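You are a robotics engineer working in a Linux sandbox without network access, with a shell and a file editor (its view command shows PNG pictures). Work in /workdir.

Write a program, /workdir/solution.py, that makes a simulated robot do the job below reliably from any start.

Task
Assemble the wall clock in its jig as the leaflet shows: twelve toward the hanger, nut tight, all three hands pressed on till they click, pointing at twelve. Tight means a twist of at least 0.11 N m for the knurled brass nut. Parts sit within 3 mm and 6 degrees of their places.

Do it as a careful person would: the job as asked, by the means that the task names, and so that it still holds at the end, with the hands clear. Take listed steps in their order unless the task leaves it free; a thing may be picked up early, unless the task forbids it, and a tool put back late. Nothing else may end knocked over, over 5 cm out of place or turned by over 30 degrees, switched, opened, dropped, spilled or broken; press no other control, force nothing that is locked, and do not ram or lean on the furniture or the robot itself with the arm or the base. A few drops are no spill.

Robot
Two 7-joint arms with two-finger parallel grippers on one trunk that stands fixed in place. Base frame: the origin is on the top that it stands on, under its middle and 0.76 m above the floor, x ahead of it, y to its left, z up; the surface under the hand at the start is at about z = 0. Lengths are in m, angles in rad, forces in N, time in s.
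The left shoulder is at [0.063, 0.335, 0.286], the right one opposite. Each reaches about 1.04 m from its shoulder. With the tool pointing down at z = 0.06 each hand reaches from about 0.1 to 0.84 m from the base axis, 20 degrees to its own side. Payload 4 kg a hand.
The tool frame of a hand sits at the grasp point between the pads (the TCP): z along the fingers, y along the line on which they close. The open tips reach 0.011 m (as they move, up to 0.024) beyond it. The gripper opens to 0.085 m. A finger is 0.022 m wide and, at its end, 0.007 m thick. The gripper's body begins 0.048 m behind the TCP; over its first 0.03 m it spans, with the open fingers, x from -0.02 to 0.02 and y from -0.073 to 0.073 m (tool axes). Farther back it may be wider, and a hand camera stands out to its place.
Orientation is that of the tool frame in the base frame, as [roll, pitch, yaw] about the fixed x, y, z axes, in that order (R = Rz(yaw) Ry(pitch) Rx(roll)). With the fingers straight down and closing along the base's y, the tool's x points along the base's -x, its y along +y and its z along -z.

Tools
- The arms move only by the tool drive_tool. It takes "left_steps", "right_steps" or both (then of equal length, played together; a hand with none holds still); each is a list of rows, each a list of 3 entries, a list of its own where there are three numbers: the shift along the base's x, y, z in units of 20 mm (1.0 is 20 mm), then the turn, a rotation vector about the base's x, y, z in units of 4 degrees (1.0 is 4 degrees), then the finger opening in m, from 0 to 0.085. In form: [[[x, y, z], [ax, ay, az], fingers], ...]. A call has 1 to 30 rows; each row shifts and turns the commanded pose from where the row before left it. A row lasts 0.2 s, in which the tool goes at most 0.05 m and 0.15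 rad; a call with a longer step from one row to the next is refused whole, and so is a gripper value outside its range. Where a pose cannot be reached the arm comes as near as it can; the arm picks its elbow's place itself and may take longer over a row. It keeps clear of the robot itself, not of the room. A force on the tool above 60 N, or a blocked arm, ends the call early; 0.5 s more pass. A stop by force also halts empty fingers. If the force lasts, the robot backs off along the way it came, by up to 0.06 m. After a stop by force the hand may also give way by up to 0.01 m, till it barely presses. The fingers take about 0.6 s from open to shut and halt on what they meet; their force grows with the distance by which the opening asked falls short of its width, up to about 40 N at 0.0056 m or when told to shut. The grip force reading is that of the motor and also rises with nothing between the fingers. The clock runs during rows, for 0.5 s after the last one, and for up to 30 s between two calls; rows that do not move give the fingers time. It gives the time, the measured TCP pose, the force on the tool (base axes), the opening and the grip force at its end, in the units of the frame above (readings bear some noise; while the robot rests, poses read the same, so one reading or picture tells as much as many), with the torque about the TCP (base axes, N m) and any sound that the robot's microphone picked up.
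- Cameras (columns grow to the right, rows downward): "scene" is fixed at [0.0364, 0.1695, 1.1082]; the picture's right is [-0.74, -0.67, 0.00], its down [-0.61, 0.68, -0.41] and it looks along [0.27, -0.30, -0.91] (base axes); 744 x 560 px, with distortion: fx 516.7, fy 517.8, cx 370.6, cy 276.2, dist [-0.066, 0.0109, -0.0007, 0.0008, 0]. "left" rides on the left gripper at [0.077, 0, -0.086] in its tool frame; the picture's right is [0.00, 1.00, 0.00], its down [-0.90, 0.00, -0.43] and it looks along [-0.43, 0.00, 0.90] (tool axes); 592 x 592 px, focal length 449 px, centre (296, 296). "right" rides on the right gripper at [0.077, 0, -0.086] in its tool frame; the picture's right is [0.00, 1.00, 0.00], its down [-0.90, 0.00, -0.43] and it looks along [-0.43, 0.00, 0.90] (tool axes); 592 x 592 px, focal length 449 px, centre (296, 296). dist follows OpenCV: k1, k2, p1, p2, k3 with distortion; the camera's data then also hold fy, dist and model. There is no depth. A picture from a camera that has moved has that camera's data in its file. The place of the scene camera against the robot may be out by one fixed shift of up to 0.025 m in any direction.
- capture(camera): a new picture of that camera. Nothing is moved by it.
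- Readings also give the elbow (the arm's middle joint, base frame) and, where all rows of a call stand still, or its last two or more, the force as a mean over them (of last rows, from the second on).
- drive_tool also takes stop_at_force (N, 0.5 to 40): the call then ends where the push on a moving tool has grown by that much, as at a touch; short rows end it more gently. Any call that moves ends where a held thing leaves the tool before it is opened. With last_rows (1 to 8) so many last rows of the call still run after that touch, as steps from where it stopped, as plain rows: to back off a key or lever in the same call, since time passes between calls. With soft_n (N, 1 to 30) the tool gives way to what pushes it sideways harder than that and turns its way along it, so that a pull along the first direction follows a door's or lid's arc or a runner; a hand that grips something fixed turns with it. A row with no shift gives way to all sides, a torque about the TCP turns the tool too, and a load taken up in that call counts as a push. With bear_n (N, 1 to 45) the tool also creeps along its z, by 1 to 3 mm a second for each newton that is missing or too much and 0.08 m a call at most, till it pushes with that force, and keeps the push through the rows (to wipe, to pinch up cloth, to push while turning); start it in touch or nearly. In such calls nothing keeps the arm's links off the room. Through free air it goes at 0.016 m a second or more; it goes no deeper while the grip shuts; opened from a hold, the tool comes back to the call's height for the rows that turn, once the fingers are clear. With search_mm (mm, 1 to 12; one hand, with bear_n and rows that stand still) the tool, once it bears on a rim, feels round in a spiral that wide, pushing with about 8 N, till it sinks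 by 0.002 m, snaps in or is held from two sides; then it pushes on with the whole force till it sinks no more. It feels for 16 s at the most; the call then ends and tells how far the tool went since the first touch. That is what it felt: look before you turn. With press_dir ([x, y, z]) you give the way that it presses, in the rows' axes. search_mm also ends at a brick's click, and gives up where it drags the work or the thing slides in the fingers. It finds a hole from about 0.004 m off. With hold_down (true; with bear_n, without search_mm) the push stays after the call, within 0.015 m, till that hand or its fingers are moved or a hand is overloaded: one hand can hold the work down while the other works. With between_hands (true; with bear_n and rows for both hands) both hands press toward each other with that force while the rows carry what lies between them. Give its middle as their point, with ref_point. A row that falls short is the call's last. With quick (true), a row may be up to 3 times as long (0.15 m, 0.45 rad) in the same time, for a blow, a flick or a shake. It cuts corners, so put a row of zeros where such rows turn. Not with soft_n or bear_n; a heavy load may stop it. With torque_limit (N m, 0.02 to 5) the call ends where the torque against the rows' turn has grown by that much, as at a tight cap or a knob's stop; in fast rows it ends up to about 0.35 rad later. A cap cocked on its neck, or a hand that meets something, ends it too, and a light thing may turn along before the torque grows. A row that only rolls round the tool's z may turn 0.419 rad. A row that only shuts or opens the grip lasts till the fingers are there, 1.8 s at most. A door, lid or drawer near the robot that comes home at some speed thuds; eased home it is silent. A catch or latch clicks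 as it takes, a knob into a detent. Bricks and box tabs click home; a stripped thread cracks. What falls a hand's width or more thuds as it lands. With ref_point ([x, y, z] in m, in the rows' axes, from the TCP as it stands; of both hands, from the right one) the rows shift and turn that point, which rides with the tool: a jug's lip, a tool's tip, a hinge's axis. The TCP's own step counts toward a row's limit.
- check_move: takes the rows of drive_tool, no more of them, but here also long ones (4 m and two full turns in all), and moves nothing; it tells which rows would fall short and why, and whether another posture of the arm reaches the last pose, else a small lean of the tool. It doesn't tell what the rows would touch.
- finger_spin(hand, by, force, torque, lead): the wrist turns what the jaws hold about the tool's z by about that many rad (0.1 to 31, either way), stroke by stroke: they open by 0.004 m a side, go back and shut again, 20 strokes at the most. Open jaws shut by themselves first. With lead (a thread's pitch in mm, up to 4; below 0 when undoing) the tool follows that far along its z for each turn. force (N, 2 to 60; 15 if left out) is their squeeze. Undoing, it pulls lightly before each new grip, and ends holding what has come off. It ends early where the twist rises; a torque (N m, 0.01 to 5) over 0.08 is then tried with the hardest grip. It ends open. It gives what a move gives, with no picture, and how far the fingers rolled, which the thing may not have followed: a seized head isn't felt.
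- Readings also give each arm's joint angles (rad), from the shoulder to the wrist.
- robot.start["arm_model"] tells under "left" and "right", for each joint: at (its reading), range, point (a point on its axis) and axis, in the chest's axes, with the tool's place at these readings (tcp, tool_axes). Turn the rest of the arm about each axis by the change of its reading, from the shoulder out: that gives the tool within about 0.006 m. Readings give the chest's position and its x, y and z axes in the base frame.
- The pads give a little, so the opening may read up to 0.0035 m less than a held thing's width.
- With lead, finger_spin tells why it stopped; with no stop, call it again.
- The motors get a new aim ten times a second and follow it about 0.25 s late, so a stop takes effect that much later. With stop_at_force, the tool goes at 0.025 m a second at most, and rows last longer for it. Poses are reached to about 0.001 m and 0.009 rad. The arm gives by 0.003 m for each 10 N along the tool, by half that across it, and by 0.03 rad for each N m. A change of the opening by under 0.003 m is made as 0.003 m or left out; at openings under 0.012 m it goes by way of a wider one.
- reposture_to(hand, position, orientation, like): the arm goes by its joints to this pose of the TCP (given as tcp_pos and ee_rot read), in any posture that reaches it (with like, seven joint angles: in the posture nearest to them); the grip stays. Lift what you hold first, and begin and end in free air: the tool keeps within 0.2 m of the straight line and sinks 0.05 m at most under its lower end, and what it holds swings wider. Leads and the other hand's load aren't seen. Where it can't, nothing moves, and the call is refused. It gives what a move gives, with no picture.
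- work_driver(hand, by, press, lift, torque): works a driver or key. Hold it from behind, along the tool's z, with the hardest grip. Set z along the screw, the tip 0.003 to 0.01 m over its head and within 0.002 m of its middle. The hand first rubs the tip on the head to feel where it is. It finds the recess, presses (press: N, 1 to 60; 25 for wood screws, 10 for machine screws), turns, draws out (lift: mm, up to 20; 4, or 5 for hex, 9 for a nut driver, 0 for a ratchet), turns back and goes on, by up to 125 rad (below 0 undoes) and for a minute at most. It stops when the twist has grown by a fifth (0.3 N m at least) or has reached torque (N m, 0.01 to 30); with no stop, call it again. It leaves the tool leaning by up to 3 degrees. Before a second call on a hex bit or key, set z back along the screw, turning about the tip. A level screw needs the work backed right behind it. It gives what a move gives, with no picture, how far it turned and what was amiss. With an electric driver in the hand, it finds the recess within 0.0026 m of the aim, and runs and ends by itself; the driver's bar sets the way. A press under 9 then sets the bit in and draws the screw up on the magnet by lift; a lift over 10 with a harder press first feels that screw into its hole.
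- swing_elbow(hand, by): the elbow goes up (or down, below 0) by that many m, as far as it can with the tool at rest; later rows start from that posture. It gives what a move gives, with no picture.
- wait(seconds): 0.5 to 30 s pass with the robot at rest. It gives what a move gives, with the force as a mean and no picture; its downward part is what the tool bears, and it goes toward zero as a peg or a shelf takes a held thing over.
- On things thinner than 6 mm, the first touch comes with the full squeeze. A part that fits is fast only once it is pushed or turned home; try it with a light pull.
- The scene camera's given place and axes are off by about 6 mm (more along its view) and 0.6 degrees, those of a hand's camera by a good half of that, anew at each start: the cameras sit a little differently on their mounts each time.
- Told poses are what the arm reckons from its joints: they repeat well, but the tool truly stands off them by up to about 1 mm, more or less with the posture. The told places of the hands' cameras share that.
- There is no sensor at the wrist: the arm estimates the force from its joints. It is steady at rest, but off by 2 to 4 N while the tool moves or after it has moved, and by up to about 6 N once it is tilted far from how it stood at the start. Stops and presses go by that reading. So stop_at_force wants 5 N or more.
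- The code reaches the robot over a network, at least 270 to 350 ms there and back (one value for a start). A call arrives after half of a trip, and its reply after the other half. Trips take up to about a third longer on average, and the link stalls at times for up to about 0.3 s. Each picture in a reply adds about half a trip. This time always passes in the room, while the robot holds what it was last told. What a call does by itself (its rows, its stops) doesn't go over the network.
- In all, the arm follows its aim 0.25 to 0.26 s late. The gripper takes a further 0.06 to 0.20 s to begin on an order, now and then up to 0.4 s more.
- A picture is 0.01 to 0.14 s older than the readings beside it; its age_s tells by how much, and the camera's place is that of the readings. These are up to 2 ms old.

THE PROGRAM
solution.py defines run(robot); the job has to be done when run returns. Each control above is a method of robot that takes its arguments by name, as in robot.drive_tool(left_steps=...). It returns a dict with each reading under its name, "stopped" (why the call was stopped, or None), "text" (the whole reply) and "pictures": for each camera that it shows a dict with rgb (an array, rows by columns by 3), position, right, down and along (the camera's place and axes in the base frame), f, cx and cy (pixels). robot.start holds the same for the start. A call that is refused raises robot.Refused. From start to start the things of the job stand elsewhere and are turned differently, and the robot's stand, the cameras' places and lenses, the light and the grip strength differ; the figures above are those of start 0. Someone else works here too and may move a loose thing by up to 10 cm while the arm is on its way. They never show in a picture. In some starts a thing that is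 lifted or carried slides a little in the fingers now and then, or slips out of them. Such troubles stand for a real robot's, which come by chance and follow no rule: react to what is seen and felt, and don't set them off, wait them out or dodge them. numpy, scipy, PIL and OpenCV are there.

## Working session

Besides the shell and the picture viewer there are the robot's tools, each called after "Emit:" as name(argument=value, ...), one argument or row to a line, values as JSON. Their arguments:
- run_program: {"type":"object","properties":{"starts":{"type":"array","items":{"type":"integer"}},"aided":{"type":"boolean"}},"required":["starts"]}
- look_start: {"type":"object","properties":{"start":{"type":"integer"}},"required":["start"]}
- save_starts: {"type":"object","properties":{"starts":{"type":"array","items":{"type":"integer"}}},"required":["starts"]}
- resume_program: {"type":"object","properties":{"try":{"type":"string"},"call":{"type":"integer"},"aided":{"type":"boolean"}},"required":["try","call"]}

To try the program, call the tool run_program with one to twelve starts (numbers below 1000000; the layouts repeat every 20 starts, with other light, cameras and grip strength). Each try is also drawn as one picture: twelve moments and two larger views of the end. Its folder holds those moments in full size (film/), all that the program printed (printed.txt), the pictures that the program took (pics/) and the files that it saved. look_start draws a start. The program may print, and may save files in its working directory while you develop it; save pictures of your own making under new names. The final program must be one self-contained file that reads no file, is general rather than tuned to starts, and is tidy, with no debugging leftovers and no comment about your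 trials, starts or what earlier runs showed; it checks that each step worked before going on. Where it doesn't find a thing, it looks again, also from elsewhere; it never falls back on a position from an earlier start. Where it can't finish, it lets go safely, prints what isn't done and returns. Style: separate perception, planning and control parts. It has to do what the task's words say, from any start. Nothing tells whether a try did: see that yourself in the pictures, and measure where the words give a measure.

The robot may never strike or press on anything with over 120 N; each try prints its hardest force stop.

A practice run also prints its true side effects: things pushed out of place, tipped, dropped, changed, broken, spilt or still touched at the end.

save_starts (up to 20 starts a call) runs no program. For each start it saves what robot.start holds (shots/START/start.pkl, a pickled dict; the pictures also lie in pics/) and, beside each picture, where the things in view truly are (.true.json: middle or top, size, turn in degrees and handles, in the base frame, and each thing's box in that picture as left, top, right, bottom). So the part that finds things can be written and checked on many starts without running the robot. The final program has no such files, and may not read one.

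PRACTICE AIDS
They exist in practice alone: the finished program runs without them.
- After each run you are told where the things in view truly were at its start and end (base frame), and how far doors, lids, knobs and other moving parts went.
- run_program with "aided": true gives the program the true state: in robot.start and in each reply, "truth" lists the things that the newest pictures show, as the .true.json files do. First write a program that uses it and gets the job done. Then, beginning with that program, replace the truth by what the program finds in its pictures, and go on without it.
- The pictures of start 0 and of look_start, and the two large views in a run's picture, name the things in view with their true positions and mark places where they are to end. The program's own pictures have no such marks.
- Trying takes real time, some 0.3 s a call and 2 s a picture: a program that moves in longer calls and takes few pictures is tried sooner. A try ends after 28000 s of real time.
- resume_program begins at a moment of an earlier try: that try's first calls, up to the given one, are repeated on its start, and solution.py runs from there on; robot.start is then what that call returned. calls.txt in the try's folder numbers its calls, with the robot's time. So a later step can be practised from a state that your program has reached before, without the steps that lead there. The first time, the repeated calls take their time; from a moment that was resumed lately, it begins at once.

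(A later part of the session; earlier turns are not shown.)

```bash
cd /workdir; sed -n 1,380p src/f_job.py
```

```text
# ======================================================================================
# The job: looking, handling, and the leaflet's steps with their checks
# ======================================================================================

SEEN = 0.27                 # the match from which a thing counts as seen
BORNE_OUT = 0.2             # the same, where touch has told already where it is
NUT_TORQUE = 0.2            # N m; more than is asked, as the wrist's reading of it is rough
SNUG_TORQUE = 0.15          # N m; what a long turn stops at, so that the fingers don't slide round the nut
SHORT_TURN = 0.6
AIM_OFFSETS = [(0, 0), (0, 0), (0.7, 0), (-0.7, 0), (0, 0.7), (0, -0.7), (1.5, 0), (-1.5, 0),
               (0.8, 1.2), (-0.8, -1.2), (-0.8, 1.2), (0.8, -1.2), (2.4, 0), (-2.4, 0)]


class Lookout:
    """Takes the camera to where things are, and keeps the scene up to date."""

    def __init__(self, arm):
        self.arm = arm
        self.camera = Camera()
        self.scene = None
        self.shapes = {part: part.shape for part in PARTS}
        self.views = []         # those in which a part was last found

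    def look(self):
        return self.arm.photograph(self.camera, self.scene and self.scene.poses.get(DIAL))

    def travel(self, goal, opening):
        """Move the empty hand, well clear of everything."""
        points = np.r_[gripper_points(self.arm.opening), gripper_points(opening)]
        route = plan_route(self.arm.aim, goal, points, self.scene.relief(), 16)
        if route[0][2, 3] > self.arm.aim[2, 3] + 3:
            self.arm.follow(route[:1], 30)
        self.arm.opening = opening
        self.arm.follow(route, 36)

    def look_at(self, target, height, bearing=0.0, slant=14.0):
        goal = viewpoint(self.camera, np.array(target), height, bearing * DEGREE, slant * DEGREE)
        goal = self.scene.intrusion(goal) @ goal
        rise = self.scene.relief().overlap(apply(goal, gripper_points(FULL_OPENING)), 16) + 12
        self.travel(drawn_within_reach(shift(z=max(rise, 0)) @ goal), FULL_OPENING)
        return self.look()

    def peer_at(self, target, *stance):
        """Look at a place that may be hard to reach, from as near as the arm gets."""
        try:
            return self.look_at(target, *stance)
        except Setback:
            return self.look()

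    def survey(self):
        """Find the jig and the parts, and calibrate the camera and the tool's height on the way."""
        self.scene = scene = Scene(self.find_jig())
        scene.poses = {part: scene.board @ shift(*part.peg) for part in PARTS}
        self.touch_board()
        views = self.calibrate()
        self.arm.ease()
        self.measure_movement()
        dial = scan(DIAL.shape, views[0], scene.poses[DIAL][:3, 3], 20, [np.eye(4)], 0.8, 1)[0]
        dial = fit(DIAL.shape, dial, views, (2, 2, 2, 1, 1), 1.5).pose
        mark = twelve_mark_shape()
        twelve = fit(mark, turned_to_match(mark, dial, views[:2]), views, (0.01, 0.01, 0.01, 0.01, 5))
        if twelve.score < SEEN:
            raise Trouble("the dial's twelve was not found")
        scene.poses[DIAL] = twelve.pose
        self.shapes[DIAL] = printed_dial(views[0], twelve.pose)
        self.camera.cast = colour_cast(views[0], twelve.pose)
        views = [views[0], self.look_at(apply(scene.board, (0, -190, 10)), 260)]
        scene.board = level(fit(board_shape(), scene.movement, views, (0.3, 0.3, 0.1, 0.01, 2), 6).pose)
        scene.poses.update({part: scene.board @ shift(*part.peg) for part in PARTS if part is not DIAL})

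    def find_jig(self):
        for x, y in [(0, 0), (0, -150), (0, 150), (90, 0), (-70, 0)]:
            if x or y:
                self.arm.follow([shift(x, y) @ self.arm.HOME], 36)
            view = self.look()
            movement = locate_movement(view, (view.pose[0, 3] + 100, view.pose[1, 3], BOARD_TOP))
            if movement.score > 0.4:
                return shift(z=BOARD_TOP - movement.pose[2, 3]) @ level(movement.pose)
        raise Trouble("the movement was not found")

    def follow_jig(self):
        """Look whether the board has been moved, with all that is on it; returns whether it has."""
        scene, seat = self.scene, self.scene.seat(DIAL)[:3, 3]
        views = [self.look_at(seat, 330)]
        found = recognise(DIAL, views, seat, 110, False)
        if found.score < SEEN or tilt(found.pose) > 4 * DEGREE or abs(found.pose[2, 3] - seat[2]) > 4:
            found = locate_movement(views[0], scene.movement[:3, 3])    # as the dial is not on the shaft
        if found.score < SEEN or np.linalg.norm(found.pose[:2, 3] - seat[:2]) < 3:
            return False
        views.append(self.look_at(apply(scene.board, (0, -190, 10)), 330))
        moved = shift(*found.pose[:2, 3] - seat[:2]) @ scene.board
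        board = best_of([fit(board_shape(), moved @ turn(z=angle * DEGREE), views, (0.5, 0.5, 0.1, 0.01, 2), 6)
                         for angle in range(-30, 31, 2)])
        if board.score < max(match(board_shape(), scene.board, views, 2), BORNE_OUT):
            return False
        scene.move_all(shift(z=BOARD_TOP - board.pose[2, 3]) @ level(board.pose) @ inverse(level(scene.board)))
        self.measure_shaft()
        return True

    def find_tipped_dial(self):
        """The dial's pose if it stands tipped on the shaft, alone or with the movement; else None."""
        seat, leans = self.scene.seat(DIAL), np.r_[[(0, 0)], circle(7 * DEGREE)[:-1:6]]
        views = [self.look_at(seat[:3, 3], 230, bearing, 20) for bearing in (90, 0)]
        found = best_of([fit(DIAL.shape, seat @ turn(*lean), views, (3, 3, 3, 5, 1), 5) for lean in leans])
        return found.pose if found.score > SEEN and tilt(found.pose) > 2.5 * DEGREE else None

    def touch_board(self):
        """Feel the board's top beside the jig with the shut fingers, as the datum for all heights."""
        touch = tool_pose(apply(self.scene.board, (10, -80, finger_reach(0))), 0)
        self.travel(shift(z=30) @ touch, 0)
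        for start, stride in [(10, 3), (4, 1)]:
            self.arm.follow([shift(z=start) @ touch], 10)
            short = self.arm.feel(shift(z=-12) @ touch, 5, stride)
            if short < 1:
                raise Trouble("the board is not where it was seen")
            self.arm.set_datum(12 - short)
        self.arm.follow([shift(z=30) @ touch], 10)

    def calibrate(self):
        """Look at the dial from several sides till the views agree; returns them."""
        for _ in range(3):
            dial = next(self.candidates(DIAL, self.scene.poses[DIAL][:3, 3], 0.4), None)
            if dial is None:
                raise Trouble("the dial was not found")
            face = shift(*dial.pose[:3, 3]) @ shift(z=5)
            self.scene.poses[DIAL] = level(dial.pose)
            views = [self.look_at(face[:3, 3], *stance) for stance in
                     [(230, 10, 11), (165, 15, 4), (165, 0, 24), (165, 60, 22), (165, 110, 8), (230, 130, 20)]]
            face, disagreement = calibrate(self.camera, views, face)
            if disagreement < 0.2:
                self.scene.poses[DIAL] = face @ shift(z=-5)
                return views
            self.camera.mount = CAMERA_MOUNT
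        raise Trouble("the camera could not be calibrated")

    def measure_movement(self):
        """Place the shaft and the hanger exactly; their known height settles the camera's."""
        scene, shape = self.scene, movement_shape(body=False)
        target = apply(scene.movement, (8, 0, 25))
        views = [self.look_at(target, 140, *stance) for stance in [(90, 27), (45, 0), (0, 27)]]
        guesses = [shift(*guess[:2, 3], BOARD_TOP + z) @ turn(z=heading(scene.movement))
                   for guess in scan(movement_shape(body=True), views[1], scene.movement[:3, 3], 20,
                                     [turn(z=heading(scene.movement))], 0.8, 1) for z in range(-12, 13, 3)]
        found = best_of([fit(shape, guess, views, (5, 5, 3, 0.01, 3)) for guess in guesses])
        if found.score < SEEN:
            raise Trouble("the shaft was not found")
        correction = shift(z=BOARD_TOP - found.pose[2, 3])
        self.camera.mount = inverse(correction) @ self.camera.mount
        scene.poses[DIAL] = correction @ scene.poses[DIAL]
        scene.board = scene.movement = correction @ level(found.pose)

    def measure_shaft(self):
        """Look at the shaft from two sides and place it anew: the movement has some play in the jig."""
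        scene, above = self.scene, self.scene.stack_height()
        views = [self.look_at(apply(scene.movement, (0, 0, 35)), 125, bearing, 30) for bearing in (90, 0)]
        if above < HOUR.seat + HOUR.height + 1:
            shape = shaft_shape(above)
            found = best_of([fit(shape, scene.movement @ shift(x, y), views, (1.5, 1.5, 0.3, 0.01, 0.01), 0.8)
                             for x, y in itertools.product((-1.6, -0.8, 0, 0.8, 1.6), repeat=2)])
            if found.score > BORNE_OUT:
                scene.movement = shift(*(found.pose - scene.movement)[:2, 3]) @ scene.movement
        if scene.mounted(DIAL):
            dial, shape = scene.poses[DIAL], self.shapes[DIAL]
            found = best_of([fit(shape, dial @ turn(z=a * DEGREE), views, (1, 1, 1, 2, 3)) for a in (0, -4, 4, -8, 8)])
            if found.score < SEEN + 0.1:
                found = best_of([found, fit(shape, turned_to_match(shape, dial, views), views, (1, 1, 1, 2, 3))])
            if found.score > SEEN:
                scene.poses[DIAL] = found.pose
        return views

    def identify(self, part, views, centre, radius, thorough):
        found = recognise(part, views, np.array(centre), radius, thorough)
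        if self.shapes[part] is part.shape:
            return found
        shape = self.shapes[part]
        return fit(shape, turned_to_match(shape, found.pose, views), views, (3, 3, 3, 3, 3))

    def confirm(self, part, pose, views):
        """The best fit of a part about where it is believed to be."""
        guesses = [pose @ shift(*s) for s in [(0, 0, 0), (0, 0, 2.5), (0, 0, -2.5), (2, 0, 0), (-2, 0, 0)]]
        if part is NUT:
            guesses += [pose @ shift(z=z) for z in (-5, 5)]
        if part.kind == "hand":
            guesses += [pose @ turn(0, 6 * DEGREE, a * DEGREE) for a in range(-15, 16, 5)]
        play = (2, 2, 0.7, 2, 6) if len(views) == 1 else (2, 2, 2, 4, 6)
        return best_of([fit(self.shapes[part], guess, views, play, 2.5) for guess in guesses])

    def rested(self, part, found):
        """A sighting of a loose part, set onto what is under it; one that is far off that is less likely."""
        if self.scene.on_shaft(found.pose):
            return found
        sinkage = self.scene.relief(without=part).sinkage(part, found.pose)
        pose = shift(z=sinkage) @ found.pose if abs(sinkage) < 3 else found.pose
        return Sighting(pose, found.score if abs(sinkage) < 5 else 0.7 * found.score)

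    def inspect(self, part, place):
        """Look closely at a place from three sides; gives the part's likeliest pose there, and the views."""
        height = 260 if part is DIAL else 170
        views = [self.peer_at(place, height, *stance) for stance in [(150, 24), (60, 24), (0, 9)]]
        return self.rested(part, self.identify(part, views, place, 45 if part.kind == "hand" else 20, True)), views

    def candidates(self, part, near, least):
        """Sightings that may be the part, from round a place and then from further and further off."""
        scene = self.scene
        spots = apply(scene.board, [(x, y, 10) for x in (0, -120, 100) for y in range(-300, 301, 150)])
        spots = sorted(spots, key=lambda spot: np.linalg.norm(spot - near))
        for bearing, spot in [(0, near), (90, near), (170, near), *itertools.product([0], spots)]:
            self.arm.ease()
            view = self.peer_at((*spot[:2], BOARD_TOP + 10), 330 if part is DIAL else 260, bearing)
            sightings = [self.identify(part, [view], centre, radius, False)
                         for centre, radius in search_areas(scene, part, spot, bearing * DEGREE)]
            sightings.sort(key=lambda sighting: -sighting.score)
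            yield from (sighting for sighting in sightings[:2] if sighting.score > least)

    def search(self, part):
        """Look for a lost part; gives it, and the views that show it."""
        def credit(finding):
            """Near where the part was lost, a fainter match will do."""
            return finding[0].score + 0.04 * (np.linalg.norm((part.middle(finding[0].pose) - near)[:2]) < 100)

        near, tried, findings = self.scene.last_seen[part], [], []
        for candidate in self.candidates(part, near, BORNE_OUT):
            place = part.middle(candidate.pose)
            if all(np.linalg.norm((place - other)[:2]) > 15 for other in tried):
                tried.append(place)
                findings.append(self.inspect(part, place))
                if credit(findings[-1]) > SEEN or len(tried) == 10:
                    break
        found, views = max(findings, key=credit, default=(best_of([]), []))
        if found.score < BORNE_OUT:
            raise Trouble(f"the {part.name} was not found")
        return found, views

    def find(self, part):
        """Bring a part's pose in the scene up to date."""
        scene = self.scene
        if part in scene.poses:
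            pose = scene.poses[part]
            if scene.mounted(part):
                views, least = self.measure_shaft(), BORNE_OUT
            else:
                views, least = [self.look_at(part.middle(pose), 230 if part is DIAL else 150)], SEEN + 0.1
            found = self.confirm(part, pose, views)
            if found.score > least:
                found = self.rested(part, found) if part in scene.last_seen else found
                scene.poses[part], self.views = found.pose, views
                return
            if self.follow_jig():
                self.find(part)
                return
            scene.lose(part, part.middle(pose))
        found, self.views = self.search(part)
        scene.poses[part] = found.pose

    def still_there(self, part):
        """Refine the pose of the part just found with one more view; returns whether that bears it out.

        Where the part has been found again just where it was missed, it is the view that is poor.
        """
        scene = self.scene
        pose, view = scene.poses[part], self.look()
        found = self.confirm(part, pose, [*self.views, view])
        least = 0.1 if scene.mounted(part) else BORNE_OUT
        if np.linalg.norm((found.pose - pose)[:3, 3]) < 3 and match(self.shapes[part], found.pose, [view]) > least:
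            scene.poses[part] = found.pose
        elif np.linalg.norm(part.middle(pose) - scene.last_seen.get(part, np.inf)) > 2:
            scene.lose(part, part.middle(pose))
        return part in scene.poses

    def check_held(self, part, held, known):
        """Where a held part is in the tool's frame now: it may have slid in the fingers.

        One view hardly tells a shift along the fingers from one across them. Where the part's
        place was known from a look before, it is a slide, and that goes along them.
        """
        view, shape = self.look(), self.shapes[part]
        found = fit(shape, view.tool @ held, [view], (1.0, 1.0, 0.4, 2.5, 4), 1.5)
        slides = [nudged(held, np.r_[x, 0, 0, 0, pitch * DEGREE, 0])
                  for x in (-7, -3.5, 0, 3.5, 7) for pitch in (-16, 0, 16)]
        if part is DIAL:
            tips = shift(z=finger_reach(part.width))
            slides += [tips @ turn(x=roll * DEGREE) @ inverse(tips) @ held for roll in (-16, -8, 8, 16)]
        slid = best_of([fit(shape, view.tool @ slide, [view], (3, 1.0, 1.5, 8, 4)) for slide in slides])
        if slid.score > 1.5 * found.score + 0.03:
            found = slid
        if known and part is not DIAL and abs((inverse(view.tool) @ found.pose - held)[0, 3]) > 1.2:
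            sunk = best_of([fit(shape, view.tool @ shift(z=z) @ held, [view], (0.25, 1.0, 1.5, 2.5, 4), 1.5)
                            for z in (-5, -2.5, 2.5)])
            found = sunk if sunk.score > 0.9 * found.score else found
        return inverse(view.tool) @ found.pose if found.score > BORNE_OUT else held


@dataclass
class Load:
    """What is in the fingers."""
    part: Part
    held: np.ndarray        # its pose in the tool's frame
    width: float

    def points(self):
        """Points on it and on the gripper, in the tool's frame."""
        skin = self.part.shape.skin[::11 if self.part is DIAL else 3]
        return np.r_[gripper_points(self.width), apply(self.held, skin)]


class Assembler:
    """Carries out the leaflet's steps."""

    def __init__(self, robot):
        self.arm = WorkingArm(robot)
        self.helper = HelpingArm(robot)
        self.eyes = Lookout(self.arm)
        self.load = None
        self.failed_grasps = []
        self.done = []

    @property
    def scene(self):
        return self.eyes.scene

    def assemble(self):
        self.helper.stow()
        self.arm.go_home()
        self.eyes.survey()
        for part in PARTS:
            self.fit_part(part)
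            self.done.append(part)

    def fit_part(self, part):
        """Look where the part is and take the next step from there, till it is seen to be fitted."""
        upset = False
        for _ in range(30):
            try:
                if upset:
                    self.recover()
                    self.check_jig()
                upset = False
                self.arm.ease()
                self.eyes.find(part)
                self.listen(part)
                step = self.next_step(part)
                if step is None:
                    return
                step(part)
            except Setback as setback:
                print(f"{part.name}: {setback}; trying again")
                upset = True
        raise Trouble(f"the {part.name} could not be fitted")

    def listen(self, part):
        """A hand is fast from when it clicks till it pops loose; returns whether the part is fast."""
        sounds, self.arm.sounds = self.arm.sounds, []
        if sounds and part.kind == "hand":
            (self.scene.fastened.discard if sounds[-1] == "pop" else self.scene.fastened.add)(part)
        return part in self.scene.fastened

    def next_step(self, part):
        """What is to be done next with a part, or None. What is fast is never lifted, as the clock would come too."""
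        scene, fastened = self.scene, part in self.scene.fastened
        needs_fastening = part is NUT or part.kind == "hand"
        if not scene.mounted(part) or not fastened and scene.rise(part) > (part.slack if needs_fastening else 2.5):
            return self.bring
        seated = scene.rise(part) < 1.5
        if part is NUT and not seated:
            return self.tighten_nut
        if abs(scene.twist(DIAL if part is NUT else part)) > (3.5 if fastened else 2.5) * DEGREE:
            return self.straighten_dial if part is NUT else self.straighten
        if needs_fastening and not (fastened and seated):
            return self.tighten_nut if part is NUT else self.press_hand
        return None

    # ---- Handling

    def holding(self):
        return self.load is not None and self.arm.width > max(self.load.width - 2.5, 1.0)

    def require_hold(self):
        if not self.holding():
            raise Setback("it left the fingers")
```

```bash
cd /workdir; sed -n 380,703p src/f_job.py
```

```text
    def drag_clear(self, part, tool, way):
        """Press on a part with the shut fingers and slide it along; on the dial by the weight of the clock alone."""
        arm, scene, pose = self.arm, self.scene, self.scene.poses[part]
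        self.eyes.travel(shift(z=20) @ tool, 0)
        scene.lose(part, part.middle(pose) + way)
        if scene.on_dial(pose):
            arm.feel(shift(z=-2) @ tool, 5)
            arm.feel(shift(*way) @ arm.aim, 15)
        else:
            arm.feel(shift(z=-4) @ tool, 5)
            arm.wipe(way, 8)
        arm.go_home()
        self.failed_grasps.clear()

    def needs_dragging(self, part, grasp):
        """Whether a part lies where it can't be gripped, or where grips have failed."""
        scene, pose = self.scene, self.scene.poses[part]
        if part is DIAL or scene.mounted(part):
            return False
        if grasp is not None and grasp.by_touch:
            return len(self.failed_grasps) > 3 or scene.on_dial(pose) and scene.off_centre(pose) > FIRM_RADIUS
        return grasp is None or len(self.failed_grasps) > 1

    def take_hold(self, part):
        """Close the fingers on a part, after a last look from just over it."""
        arm, scene = self.arm, self.scene
        pose = scene.poses[part]
        grasp = plan_grasp(scene, part, pose, self.failed_grasps)
        drag = self.needs_dragging(part, grasp) and plan_drag(scene, part, pose)
        if drag:
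            self.drag_clear(part, *drag)
            raise Setback("it had to be drawn into the open")
        if grasp is None:
            scene.lose(part, part.middle(pose))
            raise Setback("it lies where the fingers can't get at it")
        over = grasp.tool @ shift(z=-part.height - 14)
        self.eyes.travel(over, grasp.opening)
        if not arm.at_ease:
            arm.go_home()
            self.eyes.travel(over, grasp.opening)
        if not self.eyes.still_there(part):
            raise Setback("it is no longer where it was")
        self.failed_grasps.append(grasp.tool)
        grasp.tool = shift(*apply(scene.poses[part], grasp.site) - apply(pose, grasp.site)) @ grasp.tool
        arm.follow([grasp.tool @ shift(z=-part.height - 7)], 8)
        if arm.feel(grasp.tool, 5) > grasp.spare + 1:
            raise Setback("the fingers met something")
        grasp.tool = arm.pose
        if grasp.by_touch:
            arm.feel(shift(z=-3) @ arm.aim, 5, 1.0)
            arm.drive([np.r_[-UP, 0, 0, 0]])
        arm.grip(part.width - 4 if part is GASKET and not grasp.by_faces else 0)
        if not max(grasp.width - 3.5, 0.6) < arm.width < grasp.width + 3.5:
            raise Setback("the fingers missed it")
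        self.load = Load(part, gripped(grasp, scene.poses.pop(part)), arm.width)

    def clearance(self):
        """How far the fingers and the held part are above all that is under them."""
        return -self.scene.relief().overlap(apply(self.arm.aim, self.load.points()), 2)

    def lift(self):
        """Draw the held part slowly up off whatever it sits on."""
        self.arm.follow([shift(z=3 - min(self.clearance(), 0)) @ self.arm.aim], 5)
        self.require_hold()

    def carry(self, goal, via=()):
        self.arm.follow(plan_route(self.arm.aim, goal, self.load.points(), self.scene.relief(), 7, via, low=True), 12)
        self.require_hold()

    def review_hold(self, known=False):
        """Look at the part in the fingers; returns whether it has slid there.

        One that seems to have slid far is raised to see whether it is caught, and then
        looked at from a place beside, as what lies under it may mislead.
        """
        arm, load, before = self.arm, self.load, self.load.held
        load.held = self.eyes.check_held(load.part, before, known)
        if np.linalg.norm((load.held - before)[:3, 3]) > 2.5:
            arm.follow([shift(z=10) @ arm.aim], 5)
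            self.require_hold()
            load.held = self.eyes.check_held(load.part, load.held, known)
            if self.clearance() < 2:
                arm.feel(shift(z=-25) @ arm.aim, 5)
                self.let_go()
                raise Setback("it hung on its peg")
            arm.follow([shift(y=-25) @ arm.aim], 8)
            self.require_hold()
            load.held = self.eyes.check_held(load.part, load.held if load.part is DIAL else before, known)
        return np.linalg.norm((load.held - before)[:3, 3]) > 1.2

    def bring(self, part):
        """Take a part to the shaft or, where the grip is unfit for that, to the board for a better one."""
        self.scene.fastened.discard(part)
        self.take_hold(part)
        self.lift()
        self.failed_grasps.clear()
        self.review_hold()
        handover = plan_handover(part, self.load.held)
        if handover:
            self.turn_over(handover)
            self.review_hold()
        if self.thread_on():
            self.release()
        else:
            self.set_down()
            self.check_jig()
            self.eyes.measure_shaft()

    def thread_on(self):
        """Take the held part down over the shaft, feeling round for it; returns whether it went on."""
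        arm, scene, load = self.arm, self.scene, self.load
        hover = shift(z=SHAFT_TOP + 6 - load.part.seat)
        goal = mounting_pose(scene, load.part, load.held)
        if goal is None:
            return False
        self.carry(hover @ goal, lane(scene, load.part, arm.aim[:3, 3]))
        misses = 0
        for _ in range(len(AIM_OFFSETS) + 4):
            if self.review_hold(known=True):
                misses = 0
            goal = mounting_pose(scene, load.part, load.held)
            if goal is None or misses == len(AIM_OFFSETS):
                break
            goal = shift(*AIM_OFFSETS[misses]) @ goal
            if np.linalg.norm(step_between(arm.aim, hover @ goal)) > 0.3:
                arm.follow([shift(z=-1.5) @ hover @ goal], 5)
            short = arm.feel(shift(z=0.6) @ goal, 5)
            self.require_hold()
            if short + 0.6 < load.part.slack or self.listen(load.part):
                return True
            arm.follow([hover @ goal], 6)
            self.require_hold()
            misses += 1
        return False

    def turn_over(self, plan):
        """Pass the held hand's blade to the other arm, which rolls it upright, and take its hub back."""
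        arm, helper, load = self.arm, self.helper, self.load
        self.carry(plan.offer)
        roll, beside = plan.rolls[0], plan.helping @ shift(z=-70)
        helper.grip(30)
        helper.take_posture(helper.DRAWN_IN)
        helper.reach(beside, roll)
        try:
            helper.reach(plan.helping, roll)
            helper.grip(0)
            if helper.width < 0.4:
                raise Setback("the other hand missed its blade")
            arm.grip(30)
            arm.follow([arm.aim @ shift(z=-30)], 10)
            helper.roll(plan.rolls[1] - roll)
            roll = plan.rolls[1]
            arm.follow([plan.retake @ shift(z=-30), plan.retake], 10)
            arm.grip(0)
            load.held, load.width = inverse(plan.retake) @ plan.upright, load.part.width
        finally:
            helper.grip(30)
            helper.reach(beside, roll)
            helper.take_posture(helper.DRAWN_IN)
            helper.stow()
        self.require_hold()

    def set_down(self):
        load = self.load
        goal = plan_set_down(self.scene, load.part, load.held, self.arm.aim, load.width + 8)
        if goal is None:
            raise Setback("there is no room to put it down")
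        self.carry(shift(z=12) @ goal)
        self.arm.feel(shift(z=0.5) @ goal, 5)
        self.let_go()

    def let_go(self):
        """Release a part that may come to lie in any way."""
        part = self.load.part
        try:
            self.release()
        finally:
            self.scene.lose(part, part.middle(self.scene.poses[part]))

    def release(self):
        load, self.load = self.load, None
        self.scene.poses[load.part] = self.arm.pose @ load.held
        self.arm.grip(max(load.width + 9, 15))
        self.back_off()

    def back_off(self):
        self.arm.follow([self.arm.aim @ shift(z=-22)], 10)

    def recover(self):
        """After a setback, get the fingers empty and clear, and the arm at ease."""
        arm = self.arm
        if self.holding():
            with suppress(Setback):
                self.lift()
                self.review_hold()
                self.set_down()
        if self.load is not None:
            if arm.width > arm.opening + 0.8:   # it is still there, though not as it was gripped
                arm.feel(shift(z=-arm.aim[2, 3]) @ arm.aim, 5)
            self.scene.lose(self.load.part, self.load.part.middle(arm.pose @ self.load.held))
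            self.load = None
        arm.grip(max(arm.width + 6, arm.opening))
        try:
            self.back_off()
            arm.ease()
        except Setback:
            arm.go_home()

    def check_jig(self):
        """See where the board is now, and press the clock back into the jig if it has tipped there."""
        self.eyes.follow_jig()
        for _ in range(3):
            dial = self.eyes.find_tipped_dial() if self.scene.mounted(DIAL) else None
            tool = None if dial is None else plan_reseating(self.scene, dial)
            if tool is None:
                return
            self.eyes.travel(shift(z=25) @ tool, 0)
            self.arm.feel(shift(z=-1) @ tool, 20)
            self.arm.follow([shift(z=35) @ tool], 10)
            self.eyes.measure_shaft()

    # ---- Work on the shaft

    def straighten(self, part):
        """Turn the dial or a hand on the shaft till it points at twelve."""
        angle = -self.scene.twist(part)
        if abs(angle) > 20 * DEGREE and part not in self.scene.fastened and self.scene.stack_height() < part.seat + 9:
            return self.bring(part)
        self.take_hold(part)
        self.failed_grasps.clear()
        try:
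            self.arm.follow(turning_path(self.scene, self.arm.aim, np.clip(angle, -20 * DEGREE, 20 * DEGREE)), 3)
        finally:
            self.release()

    def straighten_dial(self, nut):
        """Ease the nut and turn the dial under it."""
        self.undo_nut(0.25)
        self.eyes.find(DIAL)
        self.straighten(DIAL)

    def turn_nut(self, angle, torque):
        """Turn the nut from a fresh hold; returns whether it resisted."""
        arm, grip = self.arm, nut_grip(self.scene, angle)
        arm.ease()
        self.eyes.travel(shift(z=30) @ grip, NUT.width + 12)
        if arm.feel(grip, 5) > 4:
            raise Setback("the fingers met something")
        resisted = arm.screw(angle, np.sign(angle) * THREAD_PITCH, torque)
        arm.grip(NUT.width + 12)
        self.back_off()
        arm.ease()
        return resisted

    def undo_nut(self, turns):
        if all(self.turn_nut(-2 * np.pi * turns, factor * NUT_TORQUE) for factor in (2, 3, 5)):
            raise Trouble("the nut could not be eased")
        self.scene.fastened.discard(NUT)

    def tighten_nut(self, nut):
        """Run the nut down near its seat or, once it is there, screw till it resists three times in a row.

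        One that jammed on the way is undone first, and one that doesn't bite is put on anew.
        """
        rise = self.scene.rise(nut)
        if nut in self.scene.fastened:
            self.undo_nut(2)
        seated, stops = rise < 1.5, 0
        to_go = 2 * np.pi * (max(rise, 0) + 1.2 if seated else rise - 0.6) / THREAD_PITCH
        while stops < 3 and (stops or to_go > 0):
            angle = SHORT_TURN if stops else np.clip(to_go - SHORT_TURN * seated, SHORT_TURN, 4 * np.pi)
            resisted = self.turn_nut(angle, NUT_TORQUE if angle < 1 else SNUG_TORQUE)
            stops, to_go = (stops + 1, to_go) if resisted else (0, to_go - angle)
        self.scene.poses[nut] = self.scene.seat(nut)
        if stops == 3:
            self.scene.fastened.add(nut)
            return
        self.eyes.find(nut)
        if self.scene.rise(nut) > 4.5:
            self.undo_nut(2)
            self.bring(nut)

    def press_hand(self, part):
        """Press on the hub with the fingertips, either side of the shaft, till the hand clicks.

        One that doesn't is put on anew.
        """
        arm, scene = self.arm, self.scene
        top = part.shape.skin[:, 2].max() + (2 if part is SECOND else 0)
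        home = tool_pose(apply(scene.seat(part), (0, 0, top + finger_reach(8))), heading(scene.movement))
        self.eyes.travel(shift(z=SHAFT_TOP + 12 - part.seat) @ home, 20)
        arm.grip(0 if part is SECOND else 8)
        arm.feel(home, 5)
        for force in (24, 34):
            arm.feel(shift(z=-force * 0.6) @ home, force, 1.0)
            if self.listen(part):
                break
        arm.grip(13)
        self.back_off()
        if not self.listen(part):
            self.eyes.find(part)
            self.bring(part)

    def withdraw(self):
        """Leave the hand empty, open and well above the work."""
        if self.scene is not None:
            if self.done != PARTS:
                self.recover()
            self.eyes.travel(tool_pose(apply(self.scene.board, (0, 0, 220)), 0), FULL_OPENING)


def run(robot):
    assembler = Assembler(robot)
    try:
        assembler.assemble()
    except (Trouble, Setback, robot.Refused) as trouble:
        print("Stopped:", trouble)
    try:
        assembler.withdraw()
    except (Setback, robot.Refused) as trouble:
        print("Could not withdraw the hand:", trouble)
    missing = [part.name for part in PARTS if part not in assembler.done]
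    print("Not fitted: " + ", ".join(missing) if missing else "The clock is assembled.")
```

```bash
cd /workdir; cat src/e_control.py; cat src/a_head.py
```

```text
# ======================================================================================
# Control: the arms
# ======================================================================================

class Setback(Exception):
    """A step went wrong, and the part has to be looked for again."""


def read_pose(reply, side):
    pose = shift(*1000 * np.array(reply[side + "_tcp_pos"]))
    pose[:3, :3] = Rotation.from_euler("xyz", reply[side + "_ee_rot"]).as_matrix()
    return pose


class Arm:
    """One arm with its gripper."""

    def __init__(self, robot, side):
        self.robot, self.side = robot, side
        self.reply = robot.start
        self.opening = FULL_OPENING
        self.aim = read_pose(self.reply, side)  # the pose last commanded
        self.sounds = []                        # those heard that have not been attended to
        self.settled = False                    # at rest in free air after a move long enough to be followed

    @property
    def pose(self):
        return read_pose(self.reply, self.side)

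    @property
    def width(self):
        return 1000 * self.reply[self.side + "_width"]

    def reposture(self, pose, joints):
        """Go to a pose by the joints, in the posture nearest to the given one."""
        angles = Rotation.from_matrix(pose[:3, :3]).as_euler("xyz")
        self.reply = self.robot.reposture_to(hand=self.side, position=(pose[:3, 3] / 1000).tolist(),
                                             orientation=angles.tolist(), like=[float(q) for q in joints])
        self.aim, self.settled = self.pose, False

    def drive(self, steps, **options):
        """Play steps as rows; returns why the robot stopped early, or None."""
        for first in range(0, len(steps), 30):
            batch = steps[first:first + 30]
            rows = [[(s[:3] / 20).tolist(), (s[3:] / (4 * DEGREE)).tolist(), self.opening / 1000] for s in batch]
            self.reply = self.robot.drive_tool(**{self.side + "_steps": rows}, **options)
            self.sounds += re.findall("snap|click|pop", self.reply.get("heard") or "")
            for step in batch:
                self.aim = nudged(self.aim, step)
            if self.reply["stopped"]:
                return self.reply["stopped"]
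        return None

    def steps_through(self, path, stride):
        steps = []
        for start, end in zip([self.aim, *path], path):
            step = step_between(start, end)
            count = int(np.ceil(max(np.linalg.norm(step[:3]) / stride, np.linalg.norm(step[3:]) / 0.14) - 0.01))
            steps += [step / max(count, 1)] * count
        return steps or [np.zeros(6)]

    def follow(self, path, stride):
        """Go through poses in free air, by so many mm a row at most."""
        steps = self.steps_through(path, stride)
        stopped = self.drive(steps)
        miss = step_between(self.aim, self.pose)
        if stopped or np.linalg.norm(miss[:3]) > 5 or np.linalg.norm(miss[3:]) > 0.05:
            self.aim = self.pose
            raise Setback(stopped or "the arm fell short")
        self.settled = np.linalg.norm(steps[-1][:3]) > 2

    def feel(self, goal, force, stride=3.0):
        """Go straight toward a pose till something is touched; returns how far short of it the tool is."""
        way = unit(goal[:3, 3] - self.aim[:3, 3])
        stopped = self.drive(self.steps_through([goal], stride), stop_at_force=force)
        short = (goal[:3, 3] - self.pose[:3, 3]) @ way
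        self.settled = False
        if stopped:
            self.aim = shift(*-short * way) @ goal
        return short

    def grip(self, opening):
        self.opening = float(np.clip(opening, 0, FULL_OPENING))
        self.drive([np.zeros(6)] * 2)
        if 0 < self.opening < 12:
            self.opening = self.width


class WorkingArm(Arm):
    """The left arm. Its poses are reckoned from the hand camera's told place, the steadier reading."""
    HOME = tool_pose((250, 80, 320), 0)
    HOME_JOINTS = (0.8, 0.2, 0, 1.6, 0, 1.3, 2.3)

    def __init__(self, robot):
        super().__init__(robot, "left")
        self.datum = 0.0        # added to heights so that they agree with the board's top as felt
        self.offsets = []       # from the tool's own reading to the one by the camera

    @property
    def pose(self):
        offset = np.mean(self.offsets, axis=0) if self.offsets else np.zeros(3)
        return shift(*offset) @ shift(z=self.datum) @ super().pose

    @property
    def at_ease(self):
        """Whether the joints are still about as at home, with the elbow up and the wrist not wound round."""
        joints = self.reply["left_joint angles"]
        winding = joints[6] + bearing_and_lean(self.pose)[0] - self.HOME_JOINTS[6]
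        return joints[1] > 0 and abs(joints[2]) < 0.7 and abs(winding) < 1.5

    def set_datum(self, change):
        self.datum += change
        self.aim = shift(z=change) @ self.aim

    def photograph(self, camera, dial):
        picture = self.robot.capture(camera="left")["pictures"]["left"]
        told = shift(*1000 * np.array(picture["position"]))
        told[:3, :3] = Rotation.from_matrix(np.c_[picture["right"], picture["down"], picture["along"]]).as_matrix()
        tool = told @ inverse(CAMERA_MOUNT)
        if self.settled or not self.offsets:
            self.offsets.append(tool[:3, 3] - read_pose(self.reply, "left")[:3, 3])
            gain = 0.3 if len(self.offsets) > 1 else 1.0
            self.aim = nudged(self.aim, gain * step_between(self.aim, shift(z=self.datum) @ tool))
            self.settled = False
        return View(picture, shift(z=self.datum) @ tool, self.width, camera, dial)

    def go_home(self):
        """Go straight up clear of the work, and from there by the joints to the home posture."""
        if self.aim[2, 3] < 230:
            self.drive(self.steps_through([shift(z=230 - self.aim[2, 3]) @ self.aim], 30))
        self.reposture(self.HOME, self.HOME_JOINTS)

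    def ease(self):
        if not self.at_ease:
            self.go_home()

    def wipe(self, way, force):
        """Go along a surface, pressing on it."""
        self.drive(self.steps_through([shift(*way) @ self.aim], 3), bear_n=force)
        self.aim, self.settled = self.pose, False

    def screw(self, angle, pitch, torque):
        """Turn what is between the jaws; returns whether it resisted.

        Short turns and undoing take the hardest grip. A short turn that needs a second stroke has been
        resisted too, though the fingers slid before the twist rose to the torque.
        """
        force = 60 if angle < 1 else 15
        self.reply = self.robot.finger_spin(hand="left", by=angle, force=force, lead=pitch, torque=torque)
        self.aim, self.opening, self.settled = self.pose, self.width, False
        return "twist" in (self.reply["stopped"] or "") or 0 < angle < 1 and self.reply["strokes"] > 1


class HelpingArm(Arm):
    """The right arm, which waits out of the way unless a clock hand has to be turned over."""
    DRAWN_IN = np.array([0.1, -0.15, 0, 1.6, 0, 1.95, -0.5])    # joint angles; clear of the furniture
    REACHING = np.array([0.45, 0.3, 0.15, 2.45, -1.55, 0.75, -0.55])

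    def __init__(self, robot):
        super().__init__(robot, "right")
        self.stowed_joints = joints = np.array(robot.start["right_joint angles"])
        joints[1:6] = 0.1 * np.sign(joints[1]), joints[0] - 0.12, 1.0, 0.0, 1.55

    def pose_at(self, joints):
        start = self.robot.start
        model = start["arm_model"][self.side]
        pose = shift(*1000 * np.array(model["tcp"]))
        pose[:3, :3] = np.array(model["tool_axes"]).T
        for axis, point, change in reversed(list(zip(model["axis"], model["point"], joints - model["at"]))):
            pivot = shift(*1000 * np.array(point))
            pose = pivot @ turn(*change * np.array(axis)) @ inverse(pivot) @ pose
        chest = shift(*1000 * np.array(start["chest position"]))
        chest[:3, :3] = np.array(start["chest axes"]).T
        return chest @ pose

    def take_posture(self, joints):
        self.reposture(self.pose_at(joints), joints)

    def reach(self, pose, roll):
        """Go to a pose, rolled about its z. This is by the joints, as rows would swing the elbow outward."""
        self.reposture(pose @ turn(z=roll), self.REACHING - np.r_[np.zeros(6), roll])

    def roll(self, angle):
        if self.drive([np.r_[0, 0, 0, self.aim[:3, 2] * angle / 10]] * 10):
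            raise Setback("the other hand was stopped")

    def stow(self):
        self.take_posture(self.stowed_joints)


"""Assemble the wall clock in its jig with the left arm.

Lengths are in mm and angles in rad; a pose is a 4 x 4 matrix in the base frame.
The file has five parts: the things, perception, planning, control and the job.
"""
import itertools
import re
from contextlib import suppress
from dataclasses import dataclass, replace

import cv2
import numpy as np
from scipy.optimize import least_squares
from scipy.spatial.transform import Rotation

DEGREE = np.pi / 180
UP = np.array([0.0, 0.0, 1.0])


class Trouble(Exception):
    """The job cannot go on."""


def shift(x=0.0, y=0.0, z=0.0):
    pose = np.eye(4)
    pose[:3, 3] = x, y, z
    return pose


def turn(x=0.0, y=0.0, z=0.0):
    pose = np.eye(4)
    pose[:3, :3] = Rotation.from_rotvec([x, y, z]).as_matrix()
    return pose


def inverse(pose):
    return np.linalg.inv(pose)


def apply(pose, points):
    return np.asarray(points, float) @ pose[:3, :3].T + pose[:3, 3]


def unit(vectors):
    return vectors / (np.linalg.norm(vectors, axis=-1, keepdims=True) + 1e-12)


def nudged(pose, step):
    """The pose shifted by step[:3] and turned about its own origin by step[3:], in base axes."""
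    moved = turn(*step[3:]) @ pose
    moved[:3, 3] = pose[:3, 3] + step[:3]
    return moved


def step_between(start, end):
    """The step that nudges one pose into the other."""
    spin = Rotation.from_matrix(end[:3, :3] @ start[:3, :3].T).as_rotvec()
    return np.r_[end[:3, 3] - start[:3, 3], spin]


def heading(pose):
    return np.arctan2(pose[1, 0], pose[0, 0])


def tilt(pose):
    return np.arccos(np.clip(pose[2, 2], -1, 1))


def wrapped(angle):
    return (angle + np.pi) % (2 * np.pi) - np.pi


def level(pose):
    """The pose set upright, with its place and heading kept."""
    return shift(*pose[:3, 3]) @ turn(z=heading(pose))
```

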